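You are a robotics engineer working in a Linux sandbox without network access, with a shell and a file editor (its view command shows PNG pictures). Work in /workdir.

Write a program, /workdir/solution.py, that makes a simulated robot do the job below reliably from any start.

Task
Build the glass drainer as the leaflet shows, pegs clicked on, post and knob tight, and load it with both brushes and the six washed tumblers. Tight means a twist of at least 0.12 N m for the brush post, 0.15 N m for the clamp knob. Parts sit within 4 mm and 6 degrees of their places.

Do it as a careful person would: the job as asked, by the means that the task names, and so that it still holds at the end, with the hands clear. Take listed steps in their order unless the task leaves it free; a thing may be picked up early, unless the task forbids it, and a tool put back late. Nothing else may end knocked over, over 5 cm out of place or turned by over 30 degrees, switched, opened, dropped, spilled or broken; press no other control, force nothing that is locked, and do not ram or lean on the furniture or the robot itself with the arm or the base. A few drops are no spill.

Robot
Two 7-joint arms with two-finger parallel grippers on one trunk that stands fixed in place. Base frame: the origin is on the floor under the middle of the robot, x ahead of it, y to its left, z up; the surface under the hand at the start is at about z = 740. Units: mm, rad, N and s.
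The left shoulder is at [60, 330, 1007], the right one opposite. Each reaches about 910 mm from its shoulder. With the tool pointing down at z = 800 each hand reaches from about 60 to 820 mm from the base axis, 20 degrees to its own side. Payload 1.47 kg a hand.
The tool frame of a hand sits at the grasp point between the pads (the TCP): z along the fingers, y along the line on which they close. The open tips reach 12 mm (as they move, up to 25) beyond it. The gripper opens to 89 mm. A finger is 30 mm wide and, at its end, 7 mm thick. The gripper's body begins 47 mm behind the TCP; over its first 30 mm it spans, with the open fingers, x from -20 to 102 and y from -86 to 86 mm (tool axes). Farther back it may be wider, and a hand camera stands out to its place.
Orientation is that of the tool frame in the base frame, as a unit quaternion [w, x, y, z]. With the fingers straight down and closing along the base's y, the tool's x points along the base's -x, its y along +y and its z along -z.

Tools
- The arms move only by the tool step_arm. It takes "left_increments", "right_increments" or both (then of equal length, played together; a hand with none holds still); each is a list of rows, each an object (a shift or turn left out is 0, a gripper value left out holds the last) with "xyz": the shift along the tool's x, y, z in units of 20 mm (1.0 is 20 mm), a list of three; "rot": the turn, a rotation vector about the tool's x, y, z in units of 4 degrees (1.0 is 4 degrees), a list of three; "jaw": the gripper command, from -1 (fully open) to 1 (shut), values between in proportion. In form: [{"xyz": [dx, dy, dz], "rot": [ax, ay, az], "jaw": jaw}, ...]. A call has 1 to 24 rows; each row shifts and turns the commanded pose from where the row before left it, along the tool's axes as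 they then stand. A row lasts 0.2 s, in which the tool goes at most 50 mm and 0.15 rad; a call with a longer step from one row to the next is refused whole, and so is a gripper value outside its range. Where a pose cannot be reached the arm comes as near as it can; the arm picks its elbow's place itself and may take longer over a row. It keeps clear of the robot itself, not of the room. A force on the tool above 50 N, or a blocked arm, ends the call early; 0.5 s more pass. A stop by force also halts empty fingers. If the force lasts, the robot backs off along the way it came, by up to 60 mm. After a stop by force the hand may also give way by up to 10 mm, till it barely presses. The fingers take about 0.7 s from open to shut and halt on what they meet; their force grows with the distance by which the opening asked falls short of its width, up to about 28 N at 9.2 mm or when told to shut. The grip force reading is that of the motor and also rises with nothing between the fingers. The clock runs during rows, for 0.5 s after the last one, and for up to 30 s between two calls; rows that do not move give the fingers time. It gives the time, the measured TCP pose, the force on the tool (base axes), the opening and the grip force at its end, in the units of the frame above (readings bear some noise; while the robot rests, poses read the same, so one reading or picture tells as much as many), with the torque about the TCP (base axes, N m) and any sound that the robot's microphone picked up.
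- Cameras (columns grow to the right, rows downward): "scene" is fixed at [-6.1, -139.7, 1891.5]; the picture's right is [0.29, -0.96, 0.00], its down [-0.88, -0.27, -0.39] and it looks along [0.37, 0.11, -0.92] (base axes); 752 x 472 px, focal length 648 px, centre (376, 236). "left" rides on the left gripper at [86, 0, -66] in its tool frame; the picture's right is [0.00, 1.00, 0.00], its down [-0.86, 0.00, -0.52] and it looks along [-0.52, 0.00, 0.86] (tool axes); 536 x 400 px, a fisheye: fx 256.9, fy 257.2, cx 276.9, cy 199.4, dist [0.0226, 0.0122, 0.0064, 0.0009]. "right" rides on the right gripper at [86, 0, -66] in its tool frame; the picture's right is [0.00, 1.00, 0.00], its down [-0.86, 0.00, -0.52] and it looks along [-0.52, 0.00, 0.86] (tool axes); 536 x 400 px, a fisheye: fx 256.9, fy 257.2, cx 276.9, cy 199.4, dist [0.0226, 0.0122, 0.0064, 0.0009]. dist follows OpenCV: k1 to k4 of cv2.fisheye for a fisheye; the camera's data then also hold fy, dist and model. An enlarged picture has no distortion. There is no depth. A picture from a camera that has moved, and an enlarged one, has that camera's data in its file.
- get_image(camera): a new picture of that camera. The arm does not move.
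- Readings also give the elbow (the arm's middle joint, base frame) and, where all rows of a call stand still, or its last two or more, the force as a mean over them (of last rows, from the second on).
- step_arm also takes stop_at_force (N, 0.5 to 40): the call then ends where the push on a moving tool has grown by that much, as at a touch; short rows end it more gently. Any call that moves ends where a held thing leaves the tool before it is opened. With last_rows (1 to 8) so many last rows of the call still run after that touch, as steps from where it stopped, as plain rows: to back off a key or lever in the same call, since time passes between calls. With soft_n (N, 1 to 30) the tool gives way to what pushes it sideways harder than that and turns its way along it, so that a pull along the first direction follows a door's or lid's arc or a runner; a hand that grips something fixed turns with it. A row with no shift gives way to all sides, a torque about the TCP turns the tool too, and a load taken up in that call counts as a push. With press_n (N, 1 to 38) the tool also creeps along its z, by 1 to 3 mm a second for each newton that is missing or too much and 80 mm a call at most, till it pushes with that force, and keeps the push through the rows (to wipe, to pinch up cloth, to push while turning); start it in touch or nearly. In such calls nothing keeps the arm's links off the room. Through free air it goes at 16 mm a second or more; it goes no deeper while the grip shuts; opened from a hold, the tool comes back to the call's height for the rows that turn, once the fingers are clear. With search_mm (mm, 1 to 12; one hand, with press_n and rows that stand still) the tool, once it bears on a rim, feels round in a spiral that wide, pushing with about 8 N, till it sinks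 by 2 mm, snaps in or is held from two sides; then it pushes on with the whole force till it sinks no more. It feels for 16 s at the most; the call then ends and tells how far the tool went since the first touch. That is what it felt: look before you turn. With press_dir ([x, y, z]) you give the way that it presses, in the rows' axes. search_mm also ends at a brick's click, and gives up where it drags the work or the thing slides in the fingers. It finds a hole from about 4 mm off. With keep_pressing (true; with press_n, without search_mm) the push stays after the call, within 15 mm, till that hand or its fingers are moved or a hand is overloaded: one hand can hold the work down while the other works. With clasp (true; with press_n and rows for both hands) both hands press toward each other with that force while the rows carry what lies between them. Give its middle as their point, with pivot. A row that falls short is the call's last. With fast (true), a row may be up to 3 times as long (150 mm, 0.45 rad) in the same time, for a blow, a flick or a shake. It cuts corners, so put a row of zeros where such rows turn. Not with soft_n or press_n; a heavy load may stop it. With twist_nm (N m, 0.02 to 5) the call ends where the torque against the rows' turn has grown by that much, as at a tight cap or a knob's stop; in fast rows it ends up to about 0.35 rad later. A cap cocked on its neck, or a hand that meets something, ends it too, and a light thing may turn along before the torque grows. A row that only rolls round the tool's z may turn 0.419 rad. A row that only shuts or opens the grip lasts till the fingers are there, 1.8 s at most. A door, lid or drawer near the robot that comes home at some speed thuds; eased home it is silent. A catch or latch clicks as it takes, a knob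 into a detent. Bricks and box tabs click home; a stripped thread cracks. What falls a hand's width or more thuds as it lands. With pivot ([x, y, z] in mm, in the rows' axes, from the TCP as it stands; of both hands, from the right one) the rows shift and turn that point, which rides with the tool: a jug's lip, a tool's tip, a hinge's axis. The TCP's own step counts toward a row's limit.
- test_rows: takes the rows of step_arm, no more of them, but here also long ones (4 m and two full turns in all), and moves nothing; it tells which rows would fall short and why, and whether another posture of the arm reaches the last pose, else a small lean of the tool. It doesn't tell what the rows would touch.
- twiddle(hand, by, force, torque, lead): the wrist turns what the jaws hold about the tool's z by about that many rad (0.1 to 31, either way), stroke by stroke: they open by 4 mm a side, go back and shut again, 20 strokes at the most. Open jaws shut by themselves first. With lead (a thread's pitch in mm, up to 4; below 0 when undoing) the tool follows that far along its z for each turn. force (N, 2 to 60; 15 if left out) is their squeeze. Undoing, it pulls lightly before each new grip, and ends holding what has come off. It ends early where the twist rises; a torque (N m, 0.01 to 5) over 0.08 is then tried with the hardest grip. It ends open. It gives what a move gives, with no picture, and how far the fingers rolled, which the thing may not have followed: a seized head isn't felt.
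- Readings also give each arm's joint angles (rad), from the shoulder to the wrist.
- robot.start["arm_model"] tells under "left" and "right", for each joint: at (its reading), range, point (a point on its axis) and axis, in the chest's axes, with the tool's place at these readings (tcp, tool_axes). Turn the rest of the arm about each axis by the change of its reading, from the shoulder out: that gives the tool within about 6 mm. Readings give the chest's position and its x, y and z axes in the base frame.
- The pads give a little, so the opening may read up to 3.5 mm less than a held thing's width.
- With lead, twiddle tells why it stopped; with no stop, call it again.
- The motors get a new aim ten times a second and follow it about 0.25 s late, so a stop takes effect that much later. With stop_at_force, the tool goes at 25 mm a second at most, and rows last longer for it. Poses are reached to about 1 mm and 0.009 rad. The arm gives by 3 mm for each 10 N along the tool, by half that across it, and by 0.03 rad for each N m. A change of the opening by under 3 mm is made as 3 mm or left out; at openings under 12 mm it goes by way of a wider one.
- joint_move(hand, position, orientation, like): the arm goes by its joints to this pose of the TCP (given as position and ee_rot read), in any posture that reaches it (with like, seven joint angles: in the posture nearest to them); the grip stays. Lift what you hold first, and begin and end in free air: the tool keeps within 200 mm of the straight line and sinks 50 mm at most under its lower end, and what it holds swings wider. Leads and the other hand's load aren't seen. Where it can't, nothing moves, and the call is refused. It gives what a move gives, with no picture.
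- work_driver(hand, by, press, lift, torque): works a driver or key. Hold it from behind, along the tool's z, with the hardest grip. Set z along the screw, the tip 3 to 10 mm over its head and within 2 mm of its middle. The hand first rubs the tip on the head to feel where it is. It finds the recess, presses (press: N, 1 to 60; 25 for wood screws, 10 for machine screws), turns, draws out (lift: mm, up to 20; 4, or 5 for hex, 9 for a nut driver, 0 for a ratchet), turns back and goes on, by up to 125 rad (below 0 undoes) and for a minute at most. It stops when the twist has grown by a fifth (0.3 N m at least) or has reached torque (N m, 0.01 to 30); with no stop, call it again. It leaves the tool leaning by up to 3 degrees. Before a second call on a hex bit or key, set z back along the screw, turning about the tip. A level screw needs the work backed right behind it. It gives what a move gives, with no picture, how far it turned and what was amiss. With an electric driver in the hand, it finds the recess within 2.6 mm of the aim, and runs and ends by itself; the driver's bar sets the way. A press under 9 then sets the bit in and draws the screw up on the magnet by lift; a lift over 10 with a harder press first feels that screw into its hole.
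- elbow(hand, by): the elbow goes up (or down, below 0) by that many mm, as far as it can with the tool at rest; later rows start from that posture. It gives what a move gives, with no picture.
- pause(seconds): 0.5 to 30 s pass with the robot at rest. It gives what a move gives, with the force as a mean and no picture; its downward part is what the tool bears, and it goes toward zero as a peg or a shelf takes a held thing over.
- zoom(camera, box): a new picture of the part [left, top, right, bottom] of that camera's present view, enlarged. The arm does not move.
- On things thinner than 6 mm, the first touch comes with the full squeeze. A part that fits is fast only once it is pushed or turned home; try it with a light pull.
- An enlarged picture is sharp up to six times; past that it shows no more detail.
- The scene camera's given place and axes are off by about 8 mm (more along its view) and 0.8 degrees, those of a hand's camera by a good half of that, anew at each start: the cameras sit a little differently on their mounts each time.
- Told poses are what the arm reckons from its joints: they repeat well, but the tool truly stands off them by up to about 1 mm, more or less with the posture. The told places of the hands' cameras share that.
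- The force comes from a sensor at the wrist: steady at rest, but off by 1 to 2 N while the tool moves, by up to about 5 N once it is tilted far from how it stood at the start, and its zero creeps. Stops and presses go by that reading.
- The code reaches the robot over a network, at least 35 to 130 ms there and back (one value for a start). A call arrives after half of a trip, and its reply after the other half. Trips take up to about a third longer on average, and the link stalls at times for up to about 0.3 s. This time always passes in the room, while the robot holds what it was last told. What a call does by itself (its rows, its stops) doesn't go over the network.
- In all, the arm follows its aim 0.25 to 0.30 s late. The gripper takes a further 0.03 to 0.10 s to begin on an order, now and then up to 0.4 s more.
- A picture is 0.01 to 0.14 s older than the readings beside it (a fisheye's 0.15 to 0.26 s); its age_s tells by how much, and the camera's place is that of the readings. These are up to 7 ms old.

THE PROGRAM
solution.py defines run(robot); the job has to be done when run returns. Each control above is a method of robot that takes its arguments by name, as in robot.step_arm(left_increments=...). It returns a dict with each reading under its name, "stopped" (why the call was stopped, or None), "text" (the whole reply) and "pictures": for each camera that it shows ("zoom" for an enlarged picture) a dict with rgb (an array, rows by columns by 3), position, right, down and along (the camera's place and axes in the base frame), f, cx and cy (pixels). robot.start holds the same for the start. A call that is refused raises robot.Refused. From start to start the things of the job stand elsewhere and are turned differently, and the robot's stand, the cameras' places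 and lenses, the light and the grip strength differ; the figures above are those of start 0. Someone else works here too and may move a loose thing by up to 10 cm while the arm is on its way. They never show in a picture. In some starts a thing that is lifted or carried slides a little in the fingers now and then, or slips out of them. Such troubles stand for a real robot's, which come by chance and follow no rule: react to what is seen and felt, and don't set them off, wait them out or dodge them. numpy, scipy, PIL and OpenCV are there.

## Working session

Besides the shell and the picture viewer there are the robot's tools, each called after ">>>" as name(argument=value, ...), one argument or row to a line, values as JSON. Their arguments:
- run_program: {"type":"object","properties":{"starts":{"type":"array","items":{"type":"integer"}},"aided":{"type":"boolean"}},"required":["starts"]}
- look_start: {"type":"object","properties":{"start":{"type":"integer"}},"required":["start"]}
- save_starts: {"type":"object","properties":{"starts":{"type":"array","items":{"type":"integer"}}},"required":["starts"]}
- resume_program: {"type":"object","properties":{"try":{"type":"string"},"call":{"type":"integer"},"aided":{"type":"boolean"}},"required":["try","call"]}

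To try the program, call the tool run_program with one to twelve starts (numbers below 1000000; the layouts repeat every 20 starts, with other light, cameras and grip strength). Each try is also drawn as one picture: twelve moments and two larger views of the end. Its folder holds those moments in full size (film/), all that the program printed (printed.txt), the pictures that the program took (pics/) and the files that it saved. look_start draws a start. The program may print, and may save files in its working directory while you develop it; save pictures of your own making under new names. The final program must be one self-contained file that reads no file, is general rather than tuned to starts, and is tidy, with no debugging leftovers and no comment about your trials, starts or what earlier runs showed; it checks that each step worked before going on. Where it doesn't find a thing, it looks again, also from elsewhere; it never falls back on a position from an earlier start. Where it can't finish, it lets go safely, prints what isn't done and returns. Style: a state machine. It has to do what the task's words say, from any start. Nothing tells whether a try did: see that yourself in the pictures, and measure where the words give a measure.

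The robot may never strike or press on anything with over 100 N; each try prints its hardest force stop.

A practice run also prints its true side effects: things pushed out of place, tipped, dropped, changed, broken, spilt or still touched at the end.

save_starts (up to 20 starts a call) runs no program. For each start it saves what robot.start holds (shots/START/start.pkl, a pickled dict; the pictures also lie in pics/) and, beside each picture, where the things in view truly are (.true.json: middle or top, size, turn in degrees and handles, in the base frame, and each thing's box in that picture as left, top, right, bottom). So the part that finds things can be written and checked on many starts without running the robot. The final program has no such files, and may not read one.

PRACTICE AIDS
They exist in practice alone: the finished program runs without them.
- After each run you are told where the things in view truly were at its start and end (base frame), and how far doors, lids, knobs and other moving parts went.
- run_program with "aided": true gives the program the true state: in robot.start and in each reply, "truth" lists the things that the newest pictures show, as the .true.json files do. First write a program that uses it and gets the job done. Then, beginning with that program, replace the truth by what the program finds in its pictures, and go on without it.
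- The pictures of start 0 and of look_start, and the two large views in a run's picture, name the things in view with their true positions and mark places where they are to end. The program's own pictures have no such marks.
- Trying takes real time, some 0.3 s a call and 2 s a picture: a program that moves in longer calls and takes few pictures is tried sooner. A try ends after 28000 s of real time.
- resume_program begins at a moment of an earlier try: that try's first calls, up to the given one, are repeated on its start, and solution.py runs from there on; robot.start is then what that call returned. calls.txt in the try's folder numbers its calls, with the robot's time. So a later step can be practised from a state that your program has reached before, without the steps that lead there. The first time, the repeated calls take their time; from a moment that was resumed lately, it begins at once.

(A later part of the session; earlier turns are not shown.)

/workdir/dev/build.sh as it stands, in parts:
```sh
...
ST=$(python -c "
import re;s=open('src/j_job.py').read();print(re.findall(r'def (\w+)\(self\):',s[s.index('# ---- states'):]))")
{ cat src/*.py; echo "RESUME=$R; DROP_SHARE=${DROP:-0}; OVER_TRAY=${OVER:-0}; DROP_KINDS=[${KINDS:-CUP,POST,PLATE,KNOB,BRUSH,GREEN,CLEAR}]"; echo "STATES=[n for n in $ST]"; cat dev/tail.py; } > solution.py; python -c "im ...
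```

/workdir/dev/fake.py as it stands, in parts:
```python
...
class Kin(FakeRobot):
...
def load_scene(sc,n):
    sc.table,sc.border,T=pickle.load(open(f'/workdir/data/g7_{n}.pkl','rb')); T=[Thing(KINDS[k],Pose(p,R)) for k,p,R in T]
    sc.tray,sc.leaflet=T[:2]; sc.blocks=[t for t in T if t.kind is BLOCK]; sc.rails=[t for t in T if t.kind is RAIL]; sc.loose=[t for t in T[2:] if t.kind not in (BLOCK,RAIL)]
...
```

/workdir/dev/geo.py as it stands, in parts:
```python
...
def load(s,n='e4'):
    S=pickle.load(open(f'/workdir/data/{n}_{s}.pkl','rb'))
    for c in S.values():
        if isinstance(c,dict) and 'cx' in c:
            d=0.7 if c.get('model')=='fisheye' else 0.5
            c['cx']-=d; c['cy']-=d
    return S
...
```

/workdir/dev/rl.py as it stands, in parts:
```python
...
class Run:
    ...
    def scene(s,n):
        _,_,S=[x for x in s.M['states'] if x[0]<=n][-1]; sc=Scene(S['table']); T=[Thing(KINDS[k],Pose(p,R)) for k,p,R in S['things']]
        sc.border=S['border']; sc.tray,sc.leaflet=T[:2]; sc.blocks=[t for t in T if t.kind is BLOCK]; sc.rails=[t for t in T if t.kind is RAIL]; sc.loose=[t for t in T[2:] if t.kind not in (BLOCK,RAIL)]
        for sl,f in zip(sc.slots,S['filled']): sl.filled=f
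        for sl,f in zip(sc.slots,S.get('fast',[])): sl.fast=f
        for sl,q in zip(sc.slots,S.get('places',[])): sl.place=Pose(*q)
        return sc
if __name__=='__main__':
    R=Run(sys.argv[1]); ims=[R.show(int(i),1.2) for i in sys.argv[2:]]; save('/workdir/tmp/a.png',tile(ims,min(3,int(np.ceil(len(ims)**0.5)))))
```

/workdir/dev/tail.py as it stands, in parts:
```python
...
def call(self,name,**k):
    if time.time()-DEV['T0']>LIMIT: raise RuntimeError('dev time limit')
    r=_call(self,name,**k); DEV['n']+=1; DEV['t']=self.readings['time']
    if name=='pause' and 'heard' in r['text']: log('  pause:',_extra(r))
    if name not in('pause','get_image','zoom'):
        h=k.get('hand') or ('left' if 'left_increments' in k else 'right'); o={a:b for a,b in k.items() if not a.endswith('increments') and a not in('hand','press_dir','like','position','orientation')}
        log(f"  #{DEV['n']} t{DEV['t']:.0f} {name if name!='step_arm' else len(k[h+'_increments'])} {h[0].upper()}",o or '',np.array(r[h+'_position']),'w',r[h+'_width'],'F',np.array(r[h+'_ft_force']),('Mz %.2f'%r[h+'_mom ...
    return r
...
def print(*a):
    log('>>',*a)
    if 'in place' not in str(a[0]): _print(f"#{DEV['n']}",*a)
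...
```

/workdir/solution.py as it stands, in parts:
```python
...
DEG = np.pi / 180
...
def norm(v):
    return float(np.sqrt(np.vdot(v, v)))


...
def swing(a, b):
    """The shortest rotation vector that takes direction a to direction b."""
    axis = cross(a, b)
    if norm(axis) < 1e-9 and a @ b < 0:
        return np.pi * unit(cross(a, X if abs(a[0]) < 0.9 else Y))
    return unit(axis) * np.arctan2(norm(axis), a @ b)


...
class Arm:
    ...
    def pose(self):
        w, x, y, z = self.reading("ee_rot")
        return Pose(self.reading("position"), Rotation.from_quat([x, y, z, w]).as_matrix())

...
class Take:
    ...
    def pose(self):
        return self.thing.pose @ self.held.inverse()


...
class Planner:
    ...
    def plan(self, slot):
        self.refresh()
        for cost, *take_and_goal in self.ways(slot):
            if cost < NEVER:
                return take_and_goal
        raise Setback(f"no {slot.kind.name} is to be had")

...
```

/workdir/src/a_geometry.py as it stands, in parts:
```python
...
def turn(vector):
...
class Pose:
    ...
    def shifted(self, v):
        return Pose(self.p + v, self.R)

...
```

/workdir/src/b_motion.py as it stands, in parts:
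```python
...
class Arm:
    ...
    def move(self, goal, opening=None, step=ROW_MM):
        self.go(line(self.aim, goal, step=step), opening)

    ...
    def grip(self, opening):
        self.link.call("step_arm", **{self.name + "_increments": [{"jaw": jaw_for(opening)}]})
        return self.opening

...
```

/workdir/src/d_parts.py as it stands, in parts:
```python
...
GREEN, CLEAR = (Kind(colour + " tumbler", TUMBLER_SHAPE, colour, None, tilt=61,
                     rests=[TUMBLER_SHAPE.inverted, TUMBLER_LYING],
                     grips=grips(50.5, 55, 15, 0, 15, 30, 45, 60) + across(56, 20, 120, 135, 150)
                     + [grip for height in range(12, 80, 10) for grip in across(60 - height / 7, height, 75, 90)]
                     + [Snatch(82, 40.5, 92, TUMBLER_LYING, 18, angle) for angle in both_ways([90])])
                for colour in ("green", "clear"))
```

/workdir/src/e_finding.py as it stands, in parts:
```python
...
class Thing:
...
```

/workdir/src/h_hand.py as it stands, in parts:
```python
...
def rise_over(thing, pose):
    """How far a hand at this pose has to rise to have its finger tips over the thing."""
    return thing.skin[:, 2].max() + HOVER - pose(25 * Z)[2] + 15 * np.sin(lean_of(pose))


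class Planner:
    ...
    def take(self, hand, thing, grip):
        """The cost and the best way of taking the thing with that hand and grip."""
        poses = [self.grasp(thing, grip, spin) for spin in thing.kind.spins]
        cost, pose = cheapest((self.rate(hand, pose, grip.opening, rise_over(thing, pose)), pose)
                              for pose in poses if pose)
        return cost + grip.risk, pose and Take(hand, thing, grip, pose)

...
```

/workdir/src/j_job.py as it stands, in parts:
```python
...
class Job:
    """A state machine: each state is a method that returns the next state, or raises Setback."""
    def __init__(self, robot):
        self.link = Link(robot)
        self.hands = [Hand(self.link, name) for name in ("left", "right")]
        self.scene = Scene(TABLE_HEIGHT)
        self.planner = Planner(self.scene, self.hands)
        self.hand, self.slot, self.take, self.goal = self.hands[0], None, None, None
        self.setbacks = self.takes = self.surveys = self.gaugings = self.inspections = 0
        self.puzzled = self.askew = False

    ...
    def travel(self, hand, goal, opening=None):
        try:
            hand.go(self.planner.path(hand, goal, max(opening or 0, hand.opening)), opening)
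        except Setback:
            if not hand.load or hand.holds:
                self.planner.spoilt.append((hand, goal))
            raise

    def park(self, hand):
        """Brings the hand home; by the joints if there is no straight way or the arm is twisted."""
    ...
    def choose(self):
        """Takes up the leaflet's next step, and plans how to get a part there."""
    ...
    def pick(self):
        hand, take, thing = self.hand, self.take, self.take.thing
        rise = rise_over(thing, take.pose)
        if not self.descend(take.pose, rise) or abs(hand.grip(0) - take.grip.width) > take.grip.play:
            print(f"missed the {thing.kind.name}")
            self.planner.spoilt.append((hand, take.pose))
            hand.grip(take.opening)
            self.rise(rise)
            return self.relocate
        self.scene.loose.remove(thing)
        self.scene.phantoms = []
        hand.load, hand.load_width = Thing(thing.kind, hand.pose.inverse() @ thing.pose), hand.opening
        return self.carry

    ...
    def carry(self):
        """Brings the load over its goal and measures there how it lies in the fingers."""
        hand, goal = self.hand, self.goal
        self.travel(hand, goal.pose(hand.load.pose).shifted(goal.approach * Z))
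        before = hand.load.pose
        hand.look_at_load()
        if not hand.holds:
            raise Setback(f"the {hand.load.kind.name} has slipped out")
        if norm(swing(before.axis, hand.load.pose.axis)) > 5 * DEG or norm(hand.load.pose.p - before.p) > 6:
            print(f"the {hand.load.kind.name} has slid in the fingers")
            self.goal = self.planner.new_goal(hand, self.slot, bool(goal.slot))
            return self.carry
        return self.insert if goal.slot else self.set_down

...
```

```bash
cd /workdir; cp solution.py dev/clean_0540.py; rm -rf src_bak_0540; cp -r src src_bak_0540; cd dev; cat > truth.txt <<'EOF'
82: drainer base middle [480.0, 39.0, 751.0], turned -88.0 degrees; washed tumbler middle [525.0, 2.0, 793.0], turned 1.0 degrees; washed tumbler middle [520.0, 86.0, 793.0], turned -104.0 degrees; washed tumbler middle [519.0, 166.0, 793.0], turned -87.0 degrees; washed tumbler middle [435.0, 81.0, 793.0], turned -110.0 degrees; washed tumbler middle [439.0, -1.0, 793.0], turned 21.0 degrees; washed tumbler middle [434.0, 163.0, 793.0], turned -40.0 degrees; brush arm middle [485.0, -85.0, 861.0], turned -87.0 degrees; drip cup middle [540.0, -83.0, 763.0], turned 109.0 degrees; glass brush middle [537.0, -82.0, 842.0], turned -32.0 degrees; drip cup middle [431.0, -88.0, 763.0], turned -20.0 degrees; glass brush middle [430.0, -86.0, 842.0], turned -18.0 degrees; draining peg middle [439.0, -2.0, 781.0], turned -6.0 degrees; brush post middle [486.0, -86.0, 814.0], turned -72.0 degrees; clamp knob middle [486.0, -86.0, 875.0], turned -95.0 degrees; arm rest middle [335.0, 376.0, 746.0], turned -77.0 degrees
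86: drainer base middle [455.0, -57.0, 751.0], turned 101.0 degrees; washed tumbler middle [405.0, -28.0, 793.0], turned -148.0 degrees; washed tumbler middle [435.0, -189.0, 793.0], turned -120.0 degrees; washed tumbler middle [420.0, -107.0, 793.0], turned -105.0 degrees; washed tumbler middle [505.0, -92.0, 793.0], turned -64.0 degrees; washed tumbler middle [519.0, -172.0, 793.0], turned -55.0 degrees; washed tumbler middle [489.0, -10.0, 793.0], turned -74.0 degrees; brush arm middle [431.0, 66.0, 861.0], turned -80.0 degrees; drip cup middle [485.0, 77.0, 763.0], turned -15.0 degrees; glass brush middle [485.0, 76.0, 842.0], turned -170.0 degrees; drip cup middle [378.0, 54.0, 763.0], turned 35.0 degrees; glass brush middle [377.0, 57.0, 842.0], turned 7.0 degrees; draining peg middle [490.0, -11.0, 781.0], turned 48.0 degrees; brush post middle [431.0, 66.0, 814.0], turned -69.0 degrees; clamp knob middle [431.0, 66.0, 875.0], turned -165.0 degrees; parts block middle [341.0, -366.0, 760.0], turned -95.0 degrees
93: drainer base middle [572.0, -54.0, 751.0], turned -83.0 degrees; washed tumbler middle [620.0, -87.0, 793.0], turned -133.0 degrees; washed tumbler middle [610.0, -7.0, 793.0], turned -123.0 degrees; washed tumbler middle [600.0, 76.0, 793.0], turned -123.0 degrees; washed tumbler middle [534.0, -96.0, 793.0], turned -103.0 degrees; washed tumbler middle [524.0, -17.0, 793.0], turned -41.0 degrees; washed tumbler middle [516.0, 65.0, 793.0], turned -27.0 degrees; brush arm middle [587.0, -177.0, 861.0], turned 97.0 degrees; drip cup middle [641.0, -171.0, 763.0], turned -163.0 degrees; glass brush middle [640.0, -169.0, 842.0], turned 62.0 degrees; drip cup middle [533.0, -183.0, 763.0], turned 117.0 degrees; glass brush middle [534.0, -185.0, 842.0],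 turned -103.0 degrees; draining peg middle [534.0, -97.0, 781.0], turned 74.0 degrees; brush post middle [587.0, -178.0, 814.0], turned -53.0 degrees; clamp knob middle [587.0, -178.0, 875.0], turned -152.0 degrees; parts block middle [479.0, -357.0, 760.0], turned -85.0 degrees
98: drainer base middle [493.0, 96.0, 751.0], turned 107.0 degrees; washed tumbler middle [440.0, 121.0, 793.0], turned 135.0 degrees; washed tumbler middle [488.0, -35.0, 793.0], turned -168.0 degrees; washed tumbler middle [465.0, 43.0, 793.0], turned -113.0 degrees; washed tumbler middle [523.0, 146.0, 793.0], turned -105.0 degrees; washed tumbler middle [545.0, 68.0, 793.0], turned -86.0 degrees; washed tumbler middle [568.0, -10.0, 793.0], turned -13.0 degrees; brush arm middle [456.0, 216.0, 861.0], turned -74.0 degrees; drip cup middle [405.0, 200.0, 763.0], turned 109.0 degrees; glass brush middle [509.0, 232.0, 842.0], turned 45.0 degrees; drip cup middle [510.0, 231.0, 763.0], turned 80.0 degrees; glass brush middle [404.0, 202.0, 842.0], turned 139.0 degrees; draining peg middle [523.0, 146.0, 781.0], turned -38.0 degrees; brush post middle [457.0, 216.0, 814.0], turned -43.0 degrees; clamp knob middle [457.0, 216.0, 875.0], turned 85.0 degrees; arm rest middle [371.0, 448.0, 746.0], turned -85.0 degrees
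100: drainer base middle [488.0, -16.0, 751.0], turned -93.0 degrees; washed tumbler middle [536.0, 107.0, 793.0], turned -98.0 degrees; washed tumbler middle [534.0, 23.0, 793.0], turned -108.0 degrees; washed tumbler middle [529.0, -58.0, 793.0], turned 12.0 degrees; washed tumbler middle [453.0, 112.0, 793.0], turned -48.0 degrees; washed tumbler middle [442.0, -53.0, 793.0], turned 39.0 degrees; washed tumbler middle [448.0, 31.0, 793.0], turned -92.0 degrees; brush arm middle [482.0, -141.0, 861.0], turned -93.0 degrees; drip cup middle [427.0, -138.0, 763.0], turned 172.0 degrees; glass brush middle [427.0, -137.0, 842.0], turned -56.0 degrees; drip cup middle [536.0, -143.0, 763.0], turned -48.0 degrees; glass brush middle [535.0, -144.0, 842.0], turned 147.0 degrees; draining peg middle [443.0, -53.0, 781.0], turned 17.0 degrees; brush post middle [481.0, -141.0, 814.0], turned -63.0 degrees; clamp knob middle [481.0, -141.0, 875.0], turned 73.0 degrees
104: drainer base middle [496.0, -13.0, 751.0], turned -88.0 degrees; washed tumbler middle [541.0, -50.0, 793.0], turned -34.0 degrees; washed tumbler middle [537.0, 32.0, 793.0], turned -88.0 degrees; washed tumbler middle [534.0, 116.0, 793.0], turned -81.0 degrees; washed tumbler middle [455.0, -53.0, 793.0], turned -107.0 degrees; washed tumbler middle [452.0, 29.0, 793.0], turned -91.0 degrees; washed tumbler middle [448.0, 113.0, 793.0], turned -15.0 degrees; brush arm middle [501.0, -137.0, 861.0], turned -88.0 degrees; drip cup middle [447.0, -139.0, 763.0], turned -92.0 degrees; glass brush middle [555.0, -134.0, 842.0], turned 116.0 degrees; drip cup middle [555.0, -135.0, 763.0], turned 84.0 degrees; glass brush middle [448.0, -138.0, 842.0], turned 136.0 degrees; draining peg middle [455.0, -53.0, 781.0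], turned 130.0 degrees; brush post middle [501.0, -138.0, 814.0], turned -72.0 degrees; clamp knob middle [501.0, -138.0, 875.0], turned 66.0 degrees
EOF
python tr.py; ls ../runs/049_start98 ../runs/049_start98/pics | tail -120 | tr '\n' ' '; echo; tail -150 ../runs/049_start98/calls.txt | tr '\n' ';'
```

```text
82 tumblers [0.2 2.5 1.4 1.  0.9 2.5] brushes [2.9 2.6] cups [0.3 0.4] plate [0.9] turn 0.5 z []
86 tumblers [1.2 2.7 1.6 1.5 2.9 1.1] brushes [0.8 2.4] cups [1.2 0.9] plate [0.6] turn -1.2 z []
93 tumblers [0.5 1.3 0.3 1.3 1.3 1.3] brushes [2.1 1.5] cups [0.2 0.8] plate [0.4] turn 0.3 z []
98 tumblers [0.7 1.1 0.9 0.2 1.7 2.5] brushes [0.9 2.4] cups [0.3 0.7] plate [1.4] turn -0.6 z []
100 tumblers [1.2 2.  0.8 2.  0.9 2.1] brushes [1.  0.7] cups [0.2 0.6] plate [0.7] turn -0.1 z []
104 tumblers [0.3 0.7 2.2 0.4 0.4 2.4] brushes [1.3 1.7] cups [0.5 0.4] plate [0.3] turn -0.1 z []
502_left.json 502_left.png 522_left.json 522_left.png 525_left.json 525_left.png 531_zoom.json 531_zoom.png 532_left.json 532_left.png 541_left.json 541_left.png 545_right.json 545_right.png 551_zoom.json 551_zoom.png 552_right.json 552_right.png 562_right.json 562_right.png 566_left.json 566_left.png 573_zoom.json 573_zoom.png 574_left.json 574_left.png 582_left.json 582_left.png 585_left.json 585_left.png 593_zoom.json 593_zoom.png 594_left.json 594_left.png 602_left.json 602_left.png 605_left.json 605_left.png 612_zoom.json 612_zoom.png 613_left.json 613_left.png 621_left.json 621_left.png 624_left.json 624_left.png 632_zoom.json 632_zoom.png 635_zoom.json 635_zoom.png 636_left.json 636_left.png 644_left.json 644_left.png 647_left.json 647_left.png 650_left.json 650_left.png 656_zoom.json 656_zoom.png 659_zoom.json 659_zoom.png 662_zoom.json 662_zoom.png 665_zoom.json 665_zoom.png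 668_zoom.json 668_zoom.png 671_zoom.json 671_zoom.png 674_zoom.json 674_zoom.png 677_zoom.json 677_zoom.png 680_zoom.json 680_zoom.png 684_zoom.json 684_zoom.png 687_zoom.json 687_zoom.png 690_zoom.json 690_zoom.png 693_zoom.json 693_zoom.png 696_zoom.json 696_zoom.png 699_zoom.json 699_zoom.png 702_zoom.json 702_zoom.png 705_zoom.json 705_zoom.png 708_zoom.json 708_zoom.png 711_zoom.json 711_zoom.png 714_zoom.json 714_zoom.png 717_zoom.json 717_zoom.png 720_zoom.json 720_zoom.png 723_zoom.json 723_zoom.png 724_left.json 724_left.png 732_left.json 732_left.png 735_left.json 735_left.png 741_zoom.json 741_zoom.png 742_left.json 742_left.png 751_left.json 751_left.png 754_left.json 754_left.png 757_left.json 757_left.png 
555 1271.2 s step_arm;556 1273.7 s step_arm;557 1275.2 s step_arm;558 1280.8 s step_arm;559 1283.5 s step_arm;560 1284.7 s pause;561 1284.8 s zoom;562 1284.9 s get_image;563 1286.4 s step_arm;564 1290.9 s step_arm;565 1292.3 s step_arm;566 1293.8 s step_arm;567 1295.4 s step_arm;568 1297.4 s step_arm;569 1298.7 s pause;570 1298.7 s get_image;571 1304.5 s step_arm;572 1305.7 s pause;573 1305.8 s get_image;574 1307.2 s step_arm;575 1309.6 s step_arm;576 1311.4 s step_arm;577 1317.0 s step_arm;578 1319.4 s step_arm;579 1320.6 s pause;580 1320.7 s zoom;581 1322.5 s step_arm;582 1323.7 s pause;583 1323.8 s zoom;584 1323.9 s get_image;585 1325.4 s step_arm;586 1329.9 s step_arm;587 1331.3 s step_arm;588 1332.7 s step_arm;589 1334.1 s step_arm;590 1336.3 s step_arm;591 1337.6 s pause;592 1337.6 s get_image;593 1341.6 s step_arm;594 1342.9 s pause;595 1343.0 s get_image;596 1347.7 s step_arm;597 1348.9 s pause;598 1349.0 s get_image;599 1350.5 s step_arm;600 1352.8 s step_arm;601 1354.6 s step_arm;602 1359.2 s step_arm;603 1360.5 s pause;604 1360.5 s zoom;605 1362.4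 s step_arm;606 1363.7 s pause;607 1363.7 s zoom;608 1365.6 s step_arm;609 1366.9 s pause;610 1366.9 s zoom;611 1368.7 s step_arm;612 1370.0 s pause;613 1370.2 s zoom;614 1372.0 s step_arm;615 1373.3 s pause;616 1373.3 s zoom;617 1375.3 s step_arm;618 1376.5 s pause;619 1376.6 s zoom;620 1378.4 s step_arm;621 1379.7 s pause;622 1379.7 s zoom;623 1381.6 s step_arm;624 1382.8 s pause;625 1382.9 s zoom;626 1384.8 s step_arm;627 1386.0 s pause;628 1386.1 s zoom;629 1387.9 s step_arm;630 1389.2 s pause;631 1389.2 s zoom;632 1391.1 s step_arm;633 1392.4 s pause;634 1392.4 s zoom;635 1394.3 s step_arm;636 1395.6 s pause;637 1395.6 s zoom;638 1397.5 s step_arm;639 1398.7 s pause;640 1398.8 s zoom;641 1400.6 s step_arm;642 1401.9 s pause;643 1401.9 s zoom;644 1403.9 s step_arm;645 1405.1 s pause;646 1405.2 s zoom;647 1407.1 s step_arm;648 1408.4 s pause;649 1408.4 s zoom;650 1410.3 s step_arm;651 1411.5 s pause;652 1411.6 s zoom;653 1413.5 s step_arm;654 1414.8 s pause;655 1414.9 s zoom;656 1416.8 s step_arm;657 1418.1 s pause;658 1418.1 s zoom;659 1420.0 s step_arm;660 1421.3 s pause;661 1421.3 s zoom;662 1423.3 s step_arm;663 1424.7 s pause;664 1424.7 s zoom;665 1426.7 s step_arm;666 1427.9 s pause;667 1428.0 s zoom;668 1429.9 s step_arm;669 1431.1 s pause;670 1431.2 s zoom;671 1431.4 s get_image;672 1432.9 s step_arm;673 1437.5 s step_arm;674 1438.9 s step_arm;675 1440.3 s step_arm;676 1441.9 s step_arm;677 1443.9 s step_arm;678 1445.2 s pause;679 1445.2 s get_image;680 1449.0 s step_arm;681 1450.3 s pause;682 1450.4 s get_image;683 1451.2 s step_arm;684 1453.7 s step_arm;685 1455.4 s step_arm;686 1459.1 s step_arm;687 1460.3 s pause;688 1460.4 s zoom;689 1460.6 s get_image;690 1462.1 s step_arm;691 1466.8 s step_arm;692 1468.2 s step_arm;693 1469.7 s step_arm;694 1471.2 s step_arm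;695 1473.3 s step_arm;696 1474.5 s pause;697 1474.6 s get_image;698 1476.3 s step_arm;699 1477.6 s pause;700 1477.7 s get_image;701 1481.8 s step_arm;702 1483.0 s pause;703 1483.1 s get_image;704 1487.0 s step_arm;
```

```bash
cd /workdir; rm -f tmp/*.png; python - <<'EOF'
import cv2,numpy as np,json
d='runs/049_start98/pics/'
ns=[612,632,635,656,659,662,665,668,671,680,690,702,717,720,723,741]
ims=[]
for n in ns:
    im=cv2.imread(d+f'{n}_zoom.png'); j=json.load(open(d+f'{n}_zoom.json')); 
    print(n,im.shape,np.round(j['position'],1),np.round(j['along'],3))
    im=cv2.resize(im,(330,330),interpolation=cv2.INTER_AREA); cv2.putText(im,str(n),(5,22),0,0.8,(0,255,255),2); ims.append(im)
cv2.imwrite('tmp/a.png',np.vstack([np.hstack(ims[i:i+4]) for i in range(0,16,4)]))
EOF
cat runs/049_start98/pics/656_zoom.json; cat dev/rl.py | head -40; cat dev/tail.py
```

```text
612 (536, 536, 3) [421.2  37.8 973.6] [ 0.121  0.506 -0.854]
632 (536, 536, 3) [646.2 -51.4 975.4] [-0.452  0.247 -0.857]
635 (536, 536, 3) [658.5 -58.1 968.2] [-0.532  0.288 -0.796]
656 (536, 536, 3) [620.   27.7 975. ] [-0.45   0.246 -0.859]
659 (536, 536, 3) [619.9  -0.  968.7] [-0.442  0.402 -0.802]
662 (536, 536, 3) [621.6  27.3 975.9] [-0.456  0.242 -0.856]
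665 (536, 536, 3) [621.3  -1.8 967.4] [-0.45   0.416 -0.79 ]
668 (536, 536, 3) [621.8  26.5 974.9] [-0.461  0.241 -0.854]
671 (536, 536, 3) [621.8  -2.3 967.4] [-0.45   0.42  -0.788]
680 (536, 536, 3) [622.9  26.9 975.5] [-0.458  0.241 -0.856]
690 (536, 536, 3) [620.7  -1.2 968.3] [-0.447  0.406 -0.797]
702 (536, 536, 3) [ 6.186e+02 -8.000e-01  9.690e+02] [-0.439  0.408 -0.801]
717 (536, 536, 3) [621.7  27.7 974.6] [-0.458  0.241 -0.856]
720 (536, 536, 3) [622.2  -2.7 967.3] [-0.45   0.418 -0.789]
723 (536, 536, 3) [621.9  26.7 975.9] [-0.46   0.244 -0.854]
741 (536, 536, 3) [585.1  87.9 975.7] [-0.375  0.356 -0.856]
{"position": [620.0, 27.7, 975.0], "right": [-0.475, -0.88, -0.0032], "down": [-0.7564, 0.4063, 0.5126], "along": [-0.4497, 0.2459, -0.8586], "f": 528.2, "cx": 263.4, "cy": 164.4, "age_s": 0.198}from lib import *
from t2 import over
KINDS={k.name:k for k in (TRAY,LEAFLET,BLOCK,RAIL,PEG,CUP,POST,PLATE,KNOB,BRUSH,GREEN,CLEAR)}
class Run:
    def __init__(s,pat):
        s.dir=sorted(glob.glob('/workdir/runs/'+pat+'*'))[-1]; s.M=pickle.load(open(s.dir+'/meta.pkl','rb')); s.eyes={}
        for h,e in s.M['eyes'].items():
            E=Eye.__new__(Eye); E.told,E.mount,E.table=Pose(*e[:2]),Pose(*e[2:4]),e[4]; s.eyes[h]=E
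    def pic(s,i):
        m=s.M['snaps'][i]; p=Picture.__new__(Picture); p.raw=cv2.imread(f'{s.dir}/snaps/{i}.png')[...,::-1].copy()
        p.rgb=cv2.GaussianBlur(p.raw.astype(np.float32),(0,0),0.9); p.size=np.array(p.rgb.shape[1::-1]); p.focal,p.centre,p.bend,p.opening=m['focal'],m['centre'],m['bend'],m['opening']
        p.eye=s.eyes[m['hand']]; p.tool=Pose(*m['tool']); p.id=i; p.n=m['n']; p.state=m['state']; p.hand=m['hand']; return p
    def fit(s,i):
        f=s.M['fits'][i]; return KINDS[f['kind']],Pose(*f['pose']),Pose(*f['out']),[s.pic(j) for j in f['pics']],f
    def show(s,i,k=1.5):
        kind,a,b,P,f=s.fit(i); im=over(P[0],[Thing(kind,b)],k); cv2.putText(im,f"{i} {kind.name} {f['state']} {f['sup']:.2f}",(5,15),0,0.5,(255,255,255),1); return im
    def scene(s,n):
        _,_,S=[x for x in s.M['states'] if x[0]<=n][-1]; sc=Scene(S['table']); T=[Thing(KINDS[k],Pose(p,R)) for k,p,R in S['things']]
        sc.border=S['border']; sc.tray,sc.leaflet=T[:2]; sc.blocks=[t for t in T if t.kind is BLOCK]; sc.rails=[t for t in T if t.kind is RAIL]; sc.loose=[t for t in T[2:] if t.kind not in (BLOCK,RAIL)]
        for sl,f in zip(sc.slots,S['filled']): sl.filled=f
        for sl,f in zip(sc.slots,S.get('fast',[])): sl.fast=f
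        for sl,q in zip(sc.slots,S.get('places',[])): sl.place=Pose(*q)
        return sc
if __name__=='__main__':
    R=Run(sys.argv[1]); ims=[R.show(int(i),1.2) for i in sys.argv[2:]]; save('/workdir/tmp/a.png',tile(ims,min(3,int(np.ceil(len(ims)**0.5)))))


# ======================= development logging =======================
import pickle, time, sys, os, traceback
np.set_printoptions(precision=1, suppress=True, linewidth=200)
LOG=open('log.txt','w'); META={'snaps':[],'fits':[],'states':[]}; DEV={'n':0,'t':0,'state':'','job':None,'T0':time.time()}
def log(*a): LOG.write(' '.join(str(x) for x in a)+'\n'); LOG.flush()
def _extra(r): return ' | '.join(l[:150] for l in r['text'].split('\n') if l and not l.startswith(('stopped in row','time','left_','right_','chest')) and 'joints allow' not in l and not l.startswith('stops so far'))
_call=Link.call
def call(self,name,**k):
    if time.time()-DEV['T0']>LIMIT: raise RuntimeError('dev time limit')
    r=_call(self,name,**k); DEV['n']+=1; DEV['t']=self.readings['time']
    if name=='pause' and 'heard' in r['text']: log('  pause:',_extra(r))
    if name not in('pause','get_image','zoom'):
        h=k.get('hand') or ('left' if 'left_increments' in k else 'right'); o={a:b for a,b in k.items() if not a.endswith('increments') and a not in('hand','press_dir','like','position','orientation')}
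        log(f"  #{DEV['n']} t{DEV['t']:.0f} {name if name!='step_arm' else len(k[h+'_increments'])} {h[0].upper()}",o or '',np.array(r[h+'_position']),'w',r[h+'_width'],'F',np.array(r[h+'_ft_force']),('Mz %.2f'%r[h+'_moment'][2]) if DEV['state'] in('tighten','square') else '',(r['stopped'] or '')[:17],_extra(r))
    return r
Link.call=call
_snap=Hand.snap
def snap(self,box=None):
    p=_snap(self,box); p.id=len(META['snaps']); os.makedirs('snaps',exist_ok=True)
    META['snaps'].append(dict(n=DEV['n'],hand=self.name,tool=(p.tool.p,p.tool.R),opening=p.opening,focal=p.focal,centre=p.centre,bend=p.bend,state=DEV['state']))
    cv2.imwrite(f'snaps/{p.id}.png',p.raw[...,::-1]); return p
Hand.snap=snap
_pinit=Picture.__init__
def pinit(self,data,*a): _pinit(self,data,*a); self.raw=np.asarray(data['rgb'],np.uint8); self.id=-1
Picture.__init__=pinit
_fit_pose=fit_pose
def fit_pose(kind,pose,pictures,error=8.0,freedom=ON_TOP,frame=None,riders=()):
    q,s=_fit_pose(kind,pose,pictures,error,freedom,frame,riders)
    if sys._getframe(1).f_code.co_name not in('candidates_in','<listcomp>','posts_in','trawl','find_leaflet'):
        R=pictures[0].tool.R; c=kind.shape.length/2*Z
        log(f'    fit {len(META["fits"])} {kind.name} pic{pictures[0].id} e{error} sup {s:.2f} tool-d',R.T@(q.p-pose.p),'mid',R.T@(q(c)-pose(c)),'rot',R.T@turn_vector(q.R@pose.R.T)/DEG,'at',q.p)
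        META['fits'].append(dict(kind=kind.name,pics=[p.id for p in pictures],pose=(pose.p,pose.R),out=(q.p,q.R),sup=s,error=error,freedom=freedom,frame=frame and (frame.p,frame.R),state=DEV['state']))
    return q,s
def _dump():
    J=DEV['job']; META['eyes']={h.name:(h.eye.told.p,h.eye.told.R,h.eye.mount.p,h.eye.mount.R,h.eye.table) for h in J.hands}
    pickle.dump(META,open('meta.pkl','wb'))
def _scene(J):
    sc=J.scene; P=lambda q:(q.p,q.R)
    return dict(table=sc.table,border=sc.border,things=[(t.kind.name,*P(t.pose)) for t in sc.things if t.kind in(TRAY,LEAFLET,BLOCK,RAIL)]+[(t.kind.name,*P(t.pose)) for t in sc.loose],filled=[s.filled for s in sc.slots],fast=[s.fast for s in sc.slots],places=[P(s.place) for s in sc.slots],
        eyes={h.name:(*P(h.eye.told),*P(h.eye.mount),h.eye.table) for h in J.hands})
def _wrap(name):
    f=getattr(Job,name)
    def g(self):
        DEV['state']=name; DEV['job']=self; h=self.hand
        log(f"== {name} #{DEV['n']} t{DEV['t']:.0f} real{time.time()-DEV['T0']:.0f}",self.slot.kind.name if self.slot else '')
        if name in('choose','survey','scour','finish'): META['states'].append((DEV['n'],name,_scene(self))); _dump()
        try: r=f(self)
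        except Setback as e: log('!! setback',e); raise
        if name=='choose' and self.slot: log('   plan',self.hand.name,f'pitch {self.take.grip.pitch/DEG:.0f}',self.take.thing.pose.p,'->',self.goal.part.p,'slot' if self.goal.slot else 'table')
        if name in('survey','scour'): log('   found',' '.join(f'{t.kind.name[:3]}{"" if t.upright else "_"}({t.pose.p[0]:.0f},{t.pose.p[1]:.0f},{t.pose.p[2]:.0f}):{t.score:.2f}/{t.support:.2f}' for t in self.scene.loose+self.scene.blocks))
        return r
    g.__name__=name; setattr(Job,name,g)
for _n in STATES: _wrap(_n)
_print=print
def print(*a):
    log('>>',*a)
    if 'in place' not in str(a[0]): _print(f"#{DEV['n']}",*a)
EXPERIMENT=None; MOST_SETBACKS=5; LIMIT=4200
_press=Arm.press_down
def press_down(self,force,*a):
    z=self.pose.p[2]; _press(self,force,*a); J=DEV['job']; s=J.goal.pose(self.load.pose).p
    log(f'    gap {J.slot.kind.name} {force}N before {z-s[2]:.1f} after {self.pose.p[2]-s[2]:.1f} off',(self.pose.p-s)[:2])
Arm.press_down=press_down
_go=Arm.go; DROPS=[]
def go(self,poses,opening=None):
    if DEV['state']=='carry' and self.load and self.load.kind in DROPS and len(poses)>8 and DEV['job'].goal.slot:
        DROPS.remove(self.load.kind); ks=[k for k in range(2,len(poses)-1) if not OVER_TRAY or DEV['job'].scene.tray.kind.shape.covers(DEV['job'].scene.tray.pose.inverse()(poses[k+1].p))] or [3]; k=int(DEV['rng'].choice(ks)); _go(self,poses[:k]); self.play(poses[k:k+3],self.load_width+10)
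        print('TEST DROP',self.load.kind.name,'at',poses[k].p.round()); raise Setback('test drop')
    _go(self,poses,opening)
Arm.go=go
def run(robot):
    DEV['rng']=np.random.default_rng(int(abs(robot.start.get('left_position',[1])[0])*10)+int(time.time())%1000); DROPS[:]=[k for k in DROP_KINDS if DEV['rng'].random()<DROP_SHARE]
    if RESUME:
        S0=pickle.load(open(f'/workdir/runs/{RESUME[0]}/start.pkl','rb')); now=dict(robot.start)
        if 'left_position' not in now: now=robot.pause(seconds=0.5)
        robot.start.clear(); robot.start.update(S0)
    pickle.dump(dict(robot.start),open('start.pkl','wb'))
    J=Job(robot); DEV['job']=J
    try:
        if RESUME:
            J.link.readings=now
            for h in J.hands: h.aim=h.pose
            n,_,S=[s for s in pickle.load(open(f'/workdir/runs/{RESUME[0]}/meta.pkl','rb'))['states'] if s[0]<=RESUME[1]][-1]
            K={k.name:k for k in (TRAY,LEAFLET,BLOCK,RAIL,PEG,CUP,POST,PLATE,KNOB,BRUSH,GREEN,CLEAR)}; sc=J.scene; T=[Thing(K[k],Pose(p,R)) for k,p,R in S['things']]
            sc.table,sc.border=S['table'],S['border']; sc.tray,sc.leaflet=T[:2]; sc.blocks=[t for t in T if t.kind is BLOCK]; sc.rails=[t for t in T if t.kind is RAIL]; sc.loose=[t for t in T[2:] if t.kind not in (BLOCK,RAIL)]
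            for s,f in zip(sc.slots,S['filled']): s.filled=f
            for s,f in zip(sc.slots,S.get('fast',[s.filled and s.kind in(PEG,POST,KNOB) for s in sc.slots])): s.fast=f
            for s,q in zip(sc.slots,S.get('places',[])): s.place=Pose(*q)
            for h in J.hands: e=S['eyes'][h.name]; h.eye.told,h.eye.mount,h.eye.table=Pose(*e[:2]),Pose(*e[2:4]),e[4]
            J.hand=max(J.hands,key=lambda h:norm(h.pose.p-h.home.p)); DEV['n']=RESUME[1]
            def survey(): del J.survey; return (EXPERIMENT(J) if EXPERIMENT else J.choose)
            if _=='choose': J.survey=survey
        J.run()
    except Exception: log(traceback.format_exc()); raise
    finally: _dump(); _print('calls',DEV['n'],'sim',round(DEV['t']),'real',round(time.time()-DEV['T0']))
```

View /workdir/tmp/a.png

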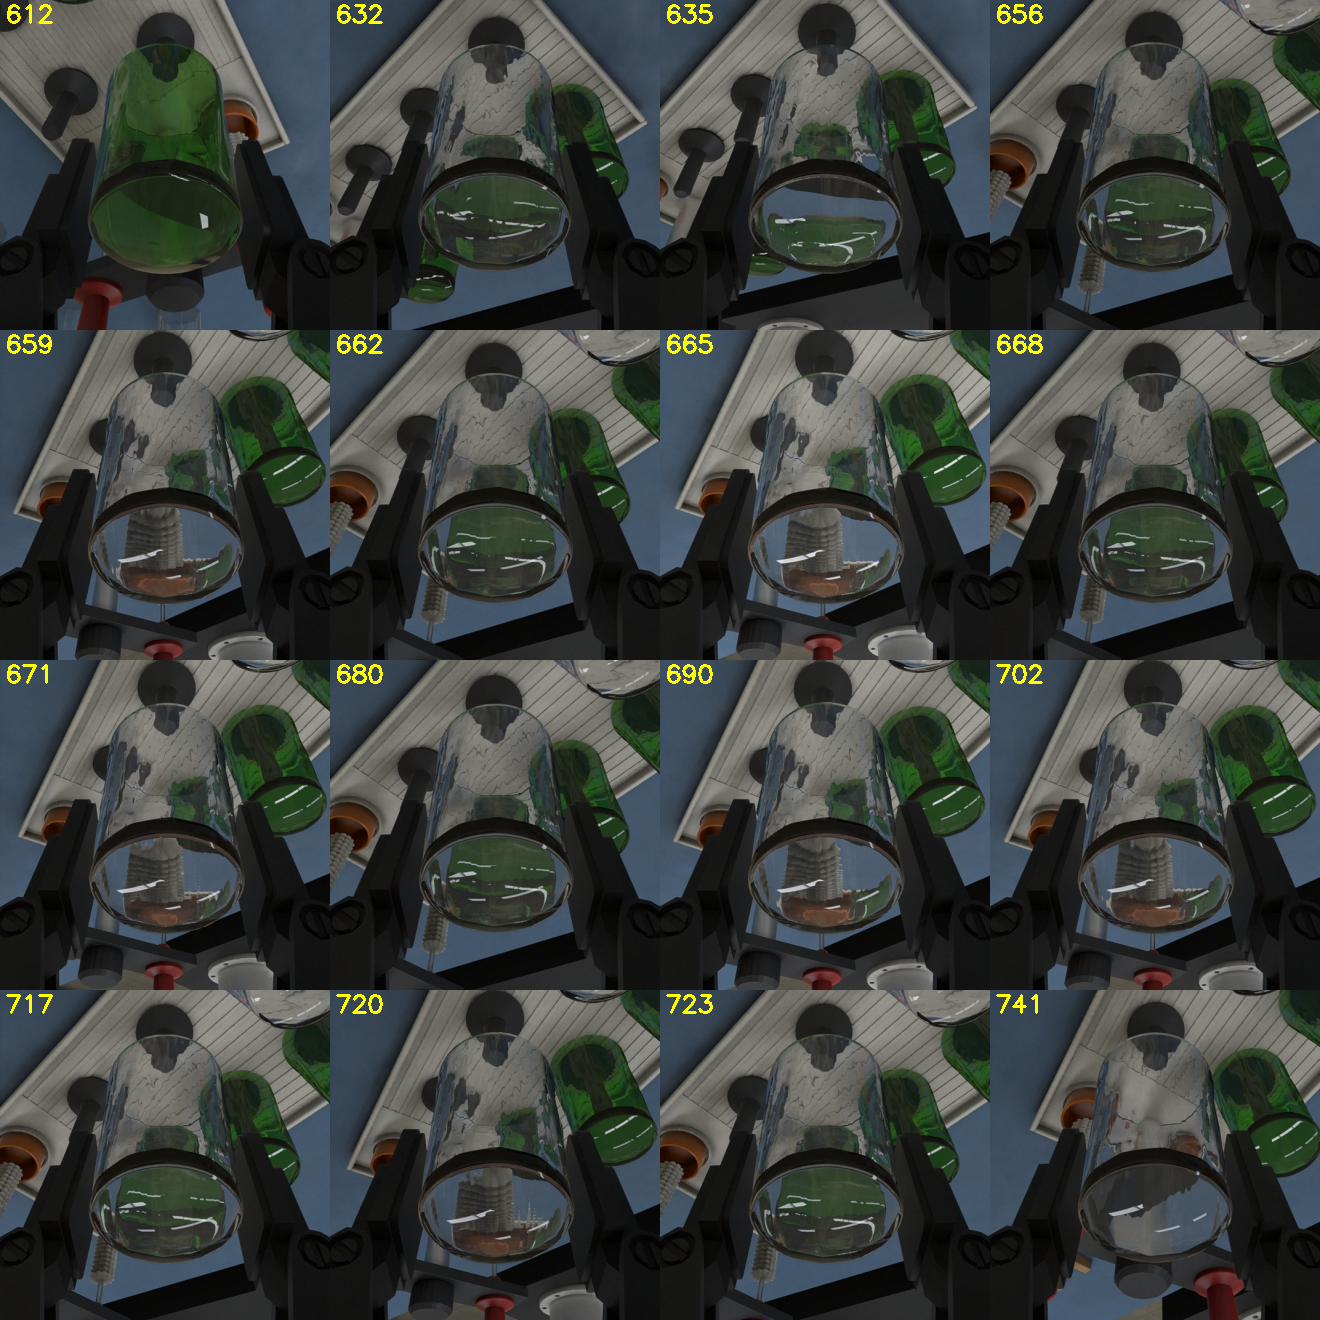

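```bash
cd /workdir; grep -c "" /dev/null; for d in runs/04[3-9]_*; do n=$(grep -c "out of reach" $d/printed.txt); s=$(grep -c "has slid" $d/printed.txt); echo -n "$(basename $d):$n/$s "; done; echo; grep -h "out of reach" runs/03[5-9]_*/printed.txt runs/04*/printed.txt | sed 's/#[0-9]* //' | sort | uniq -c; grep -n -B3 -A3 "joint_move" runs/049_start104/calls.txt | awk -F'[-:]' '{print $2}' | tr '\n' ';' | cut -c1-2500
```

```text
0
043_start50:0/0 044_start54:0/1 044_start57:0/1 044_start59:0/0 044_start61:0/0 044_start69:0/0 044_start75:0/1 045_start62:0/1 045_start63:0/0 045_start64:1/0 045_start65:0/0 045_start66:0/0 045_start78:1/1 046_start67:0/3 046_start68:0/1 046_start70:0/0 046_start71:0/1 046_start72:0/0 046_start73:0/0 046_start76:0/0 046_start80:0/1 047_start13:0/0 047_start19:0/0 048_start74:0/0 048_start77:2/1 048_start79:0/0 048_start81:0/0 048_start89:0/0 048_start95:0/0 049_start100:0/0 049_start104:1/0 049_start82:0/0 049_start86:0/0 049_start93:0/0 049_start98:1/25 
      6 setback in approach: the left arm did not get there: out of reach
1 5.8 s step_arm;2 7.8 s step_arm;3 9.2 s joint_move;4 14.8 s step_arm;5 18.4 s step_arm;6 20.6 s joint_move;7 23.4 s step_arm;8 24.7 s pause;9 24.8 s get_image;;29 56.8 s pause;30 56.9 s zoom;31 61.6 s step_arm;32 63.0 s joint_move;33 73.0 s step_arm;34 74.3 s pause;35 74.4 s zoom;;73 176.8 s step_arm;74 178.5 s step_arm;75 184.3 s step_arm;76 186.0 s joint_move;77 190.1 s step_arm;78 191.4 s pause;79 191.5 s get_image;;110 247.5 s step_arm;111 253.8 s step_arm;112 254.7 s step_arm;113 256.4 s joint_move;114 260.3 s step_arm;115 261.6 s pause;116 261.7 s get_image;;489 1190.3 s pause;490 1190.4 s get_image;491 1194.6 s step_arm;492 1195.9 s joint_move;493 1199.8 s step_arm;494 1201.1 s pause;495 1201.2 s get_image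;;533 1269.5 s pause;534 1269.6 s get_image;535 1274.0 s step_arm;536 1275.5 s joint_move;537 1280.1 s step_arm;538 1281.5 s pause;539 1281.5 s get_image;;615 1417.6 s pause;616 1417.7 s get_image;617 1422.0 s step_arm;618 1423.5 s joint_move;
```

```bash
cd /workdir; python - <<'EOF'
p='src/j_job.py'; s=open(p).read()
def sub(a,b):
    global s
    assert s.count(a)==1,a
    s=s.replace(a,b)
sub("self.setbacks = self.takes = self.surveys = self.gaugings = self.inspections = 0",
    "self.setbacks = self.takes = self.slides = self.surveys = self.gaugings = self.inspections = 0")
sub("        self.scene.phantoms = []\n        hand.load,","        self.scene.phantoms, self.slides = [], 0\n        hand.load,")
sub('''        """Brings the load over its goal and measures there how it lies in the fingers."""
''','''        """Brings the load over its goal and measures there how it lies in the fingers.

        A slide calls for a new plan. Each further one has to be larger, so that unsure readings cannot go on for ever.
        """
''')
sub('''        if norm(swing(before.axis, hand.load.pose.axis)) > 5 * DEG or norm(hand.load.pose.p - before.p) > 6:
            print(f"the {hand.load.kind.name} has slid in the fingers")
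''','''        now, leeway = hand.load.pose, 1 + self.slides / 3
        if norm(swing(before.axis, now.axis)) > 5 * DEG * leeway or norm(now.p - before.p) > 6 * leeway:
            print(f"the {hand.load.kind.name} seems to have slid in the fingers")
            self.slides += 1
''')
open(p,'w').write(s)
EOF
cat src/*.py > solution.py; diff solution.py dev/clean_0540.py; awk 'length > 120 {print FILENAME": "FNR": "length}' solution.py; cat dev/fake.py
```

```text
1784c1784
<         self.setbacks = self.takes = self.slides = self.surveys = self.gaugings = self.inspections = 0
---
>         self.setbacks = self.takes = self.surveys = self.gaugings = self.inspections = 0
1973c1973
<         self.scene.phantoms, self.slides = [], 0
---
>         self.scene.phantoms = []
1994,1997c1994
<         """Brings the load over its goal and measures there how it lies in the fingers.
< 
<         A slide calls for a new plan. Each further one has to be larger, so that unsure readings cannot go on for ever.
<         """
---
>         """Brings the load over its goal and measures there how it lies in the fingers."""
2004,2007c2001,2002
<         now, leeway = hand.load.pose, 1 + self.slides / 3
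<         if norm(swing(before.axis, now.axis)) > 5 * DEG * leeway or norm(now.p - before.p) > 6 * leeway:
<             print(f"the {hand.load.kind.name} seems to have slid in the fingers")
<             self.slides += 1
---
>         if norm(swing(before.axis, hand.load.pose.axis)) > 5 * DEG or norm(hand.load.pose.p - before.p) > 6:
>             print(f"the {hand.load.kind.name} has slid in the fingers")
from lib import *
import time,types
KINDS={k.name:k for k in (TRAY,LEAFLET,BLOCK,RAIL,PEG,CUP,POST,PLATE,KNOB,BRUSH,GREEN,CLEAR)}
class Kin(FakeRobot):
    def __init__(s,n):
        super().__init__(n); s.r=dict(s.start); l=Link(s); s.A={h:Arm(l,h) for h in('left','right')}; s.aim={h:s.A[h].pose for h in s.A}; s.q={h:s.A[h].joints for h in s.A}; s.rows=0; s.slack=9
    def out(s,text=''):
        for h in s.A:
            x,y,z,w=Rotation.from_matrix(s.aim[h].R).as_quat(); s.r.update({h+'_position':s.aim[h].p,h+'_ee_rot':[w,x,y,z],h+'_joint angles':s.q[h]})
        return dict(s.r,stopped=None,text=text)
    def step_arm(s,**k):
        for h in s.A:
            for row in k.get(h+'_increments',[]):
                s.aim[h]=s.aim[h]@Pose(np.array(row.get('xyz',[0,0,0]))*20,turn(np.array(row.get('rot',[0,0,0]))*4*DEG)); s.rows+=1
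                s.q[h],short=s.A[h].chain.solve(s.q[h],s.aim[h]); s.slack=min(s.slack,s.A[h].chain.slack(s.q[h]))
                if 'jaw' in row: s.r[h+'_width']=(1-row['jaw'])/2*89
        return s.out()
    def joint_move(s,hand,position,orientation,like):
        w,x,y,z=orientation; s.aim[hand]=Pose(position,Rotation.from_quat([x,y,z,w]).as_matrix()); s.q[hand]=np.array(like); return s.out()
def load_scene(sc,n):
    sc.table,sc.border,T=pickle.load(open(f'/workdir/data/g7_{n}.pkl','rb')); T=[Thing(KINDS[k],Pose(p,R)) for k,p,R in T]
    sc.tray,sc.leaflet=T[:2]; sc.blocks=[t for t in T if t.kind is BLOCK]; sc.rails=[t for t in T if t.kind is RAIL]; sc.loose=[t for t in T[2:] if t.kind not in (BLOCK,RAIL)]
STOP=False
def dry(n,verbose=False):
    rb=Kin(n); J=Job(rb); sc=J.scene; t0=time.time()
    for h in J.hands: J.park(h)
    load_scene(sc,n); log=[]; worst=(0,'')
    for i in range(44):
        try:
            rb.slack=9
            if J.choose()!=J.approach: break
            h,take,goal=J.hand,J.take,J.goal; th=take.thing; gp=goal.pose(take.held)
            tag=f"{th.kind.name[:3]}{h.name[0].upper()}{take.grip.pitch/DEG:.0f}"+('' if goal.slot else '^' if goal.part.axis[2]>0.8 else '_')
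            c2=min(999,J.planner.rate(h,gp,take.grip.width+LET_GO,25)); take.cost=min(998,J.planner.rate(h,take.pose,take.opening,25)); log.append(tag.replace('R0','R').replace('L0','L'))
            worst=max(worst,(round(take.cost),tag+' take'),(round(c2),tag+' put'))
            if verbose: print(tag,th.pose.p,round(take.cost),'->',gp.p,round(c2),'lean',round(lean_of(take.pose)/DEG),round(lean_of(gp)/DEG),f'{time.time()-t0:.0f}')
            J.travel(h,take.pose.shifted(rise_over(th,take.pose)*Z),take.opening); h.move(take.pose); h.grip(take.grip.width)
            sc.loose.remove(th); h.load,h.load_width=Thing(th.kind,take.held),take.grip.width
            for k in range(6):
                try: J.travel(h,gp.shifted(goal.approach*Z)); break
                except Setback as e:
                    log.append('!!carry'); J.setbacks+=1
                    if STOP: raise
                    J.recover(); goal=J.goal; gp=goal.pose(take.held)
            if goal.slot: h.move(gp); J.slot.fast=J.slot.kind in (PEG,POST,KNOB); J.release(); (J.slot.kind in (POST,KNOB)) and log.append("rg"+J.planner.regrip(J.slot).hand.name[0]); pose=J.planner.viewpoint(h,sc.seat(J.slot).p,300,bearing(h.aim.R[:,0]),10*DEG); pose and J.travel(h,pose,89); log[-1]+='' if pose else '?'
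            else: J.set_down()
            tw=h.twist(h.joints,h.aim); log[-1]+=f'(tw{tw:.1f})' if tw>1.3 else ''
            if rb.slack<0.05: log[-1]+=f'(slack{rb.slack:.2f})'
        except Setback as e:
            log.append(f'!!{e}!!'); J.setbacks+=1
            if STOP or J.hand.load or J.setbacks>8: break
            for h in J.hands: J.park(h)
    print(n,f't{time.time()-t0:.0f} rows{rb.rows}',' '.join(log),worst,flush=True)
    return J
if __name__=='__main__':
    for n in sys.argv[1:]: dry(int(n),len(sys.argv)==2)
```

```bash
cd /workdir/dev; head -12 lib.py; cat > flip.py <<'EOF'
from fake import *
for deg in (6,9,25):
    rb=Kin(18); J=Job(rb); sc=J.scene
    for h in J.hands: J.park(h)
    load_scene(sc,18)
    for s in sc.slots[:16]: s.filled=s.fast=True
    sc.loose=[t for t in sc.loose if t.kind is CLEAR]
    J.choose(); h,take=J.hand,J.take; th=take.thing
    J.travel(h,take.pose.shifted(rise_over(th,take.pose)*Z),take.opening); h.move(take.pose); h.grip(take.grip.width)
    sc.loose.remove(th); h.load,h.load_width=Thing(th.kind,take.held),take.grip.width
    n=[0]
    def look():
        n[0]+=1; h.load.pose=Pose(R=turn((n[0]%2)*deg*DEG*Y))@take.held; return True
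    h.look_at_load=look
    st=J.carry
    while st==J.carry: st=st()
    print(deg,'looks',n[0],'->',st.__name__)
EOF
python flip.py 2>&1 | grep -v seems
```

```text
import glob,pickle,sys,os
for f in sorted(glob.glob('/workdir/src/*.py')): exec(compile(open(f).read(),f,'exec'))
exec('class _X:\n'+open('/workdir/dev/extra_picture.txt').read())
for _n in ('pixels','rays','ground'): setattr(Picture,_n,getattr(_X,_n))
np.set_printoptions(precision=2, suppress=True, linewidth=170)
class FakeRobot:
    class Refused(Exception): pass
    def __init__(s,n): s.start=pickle.load(open(f'/workdir/shots/{n%20}/start.pkl','rb'))
from geo import tile,save,bright
def pics(s,n='e4'):
    S=pickle.load(open(f'/workdir/data/{n}_{s}.pkl','rb')); link=Link(FakeRobot(s)); out={}
    eyes={h:Eye(link.robot.start['pictures'][h],Arm(link,h).pose) for h in('left','right')}
6 looks 3 -> insert
9 looks 5 -> insert
25 looks 15 -> insert
```

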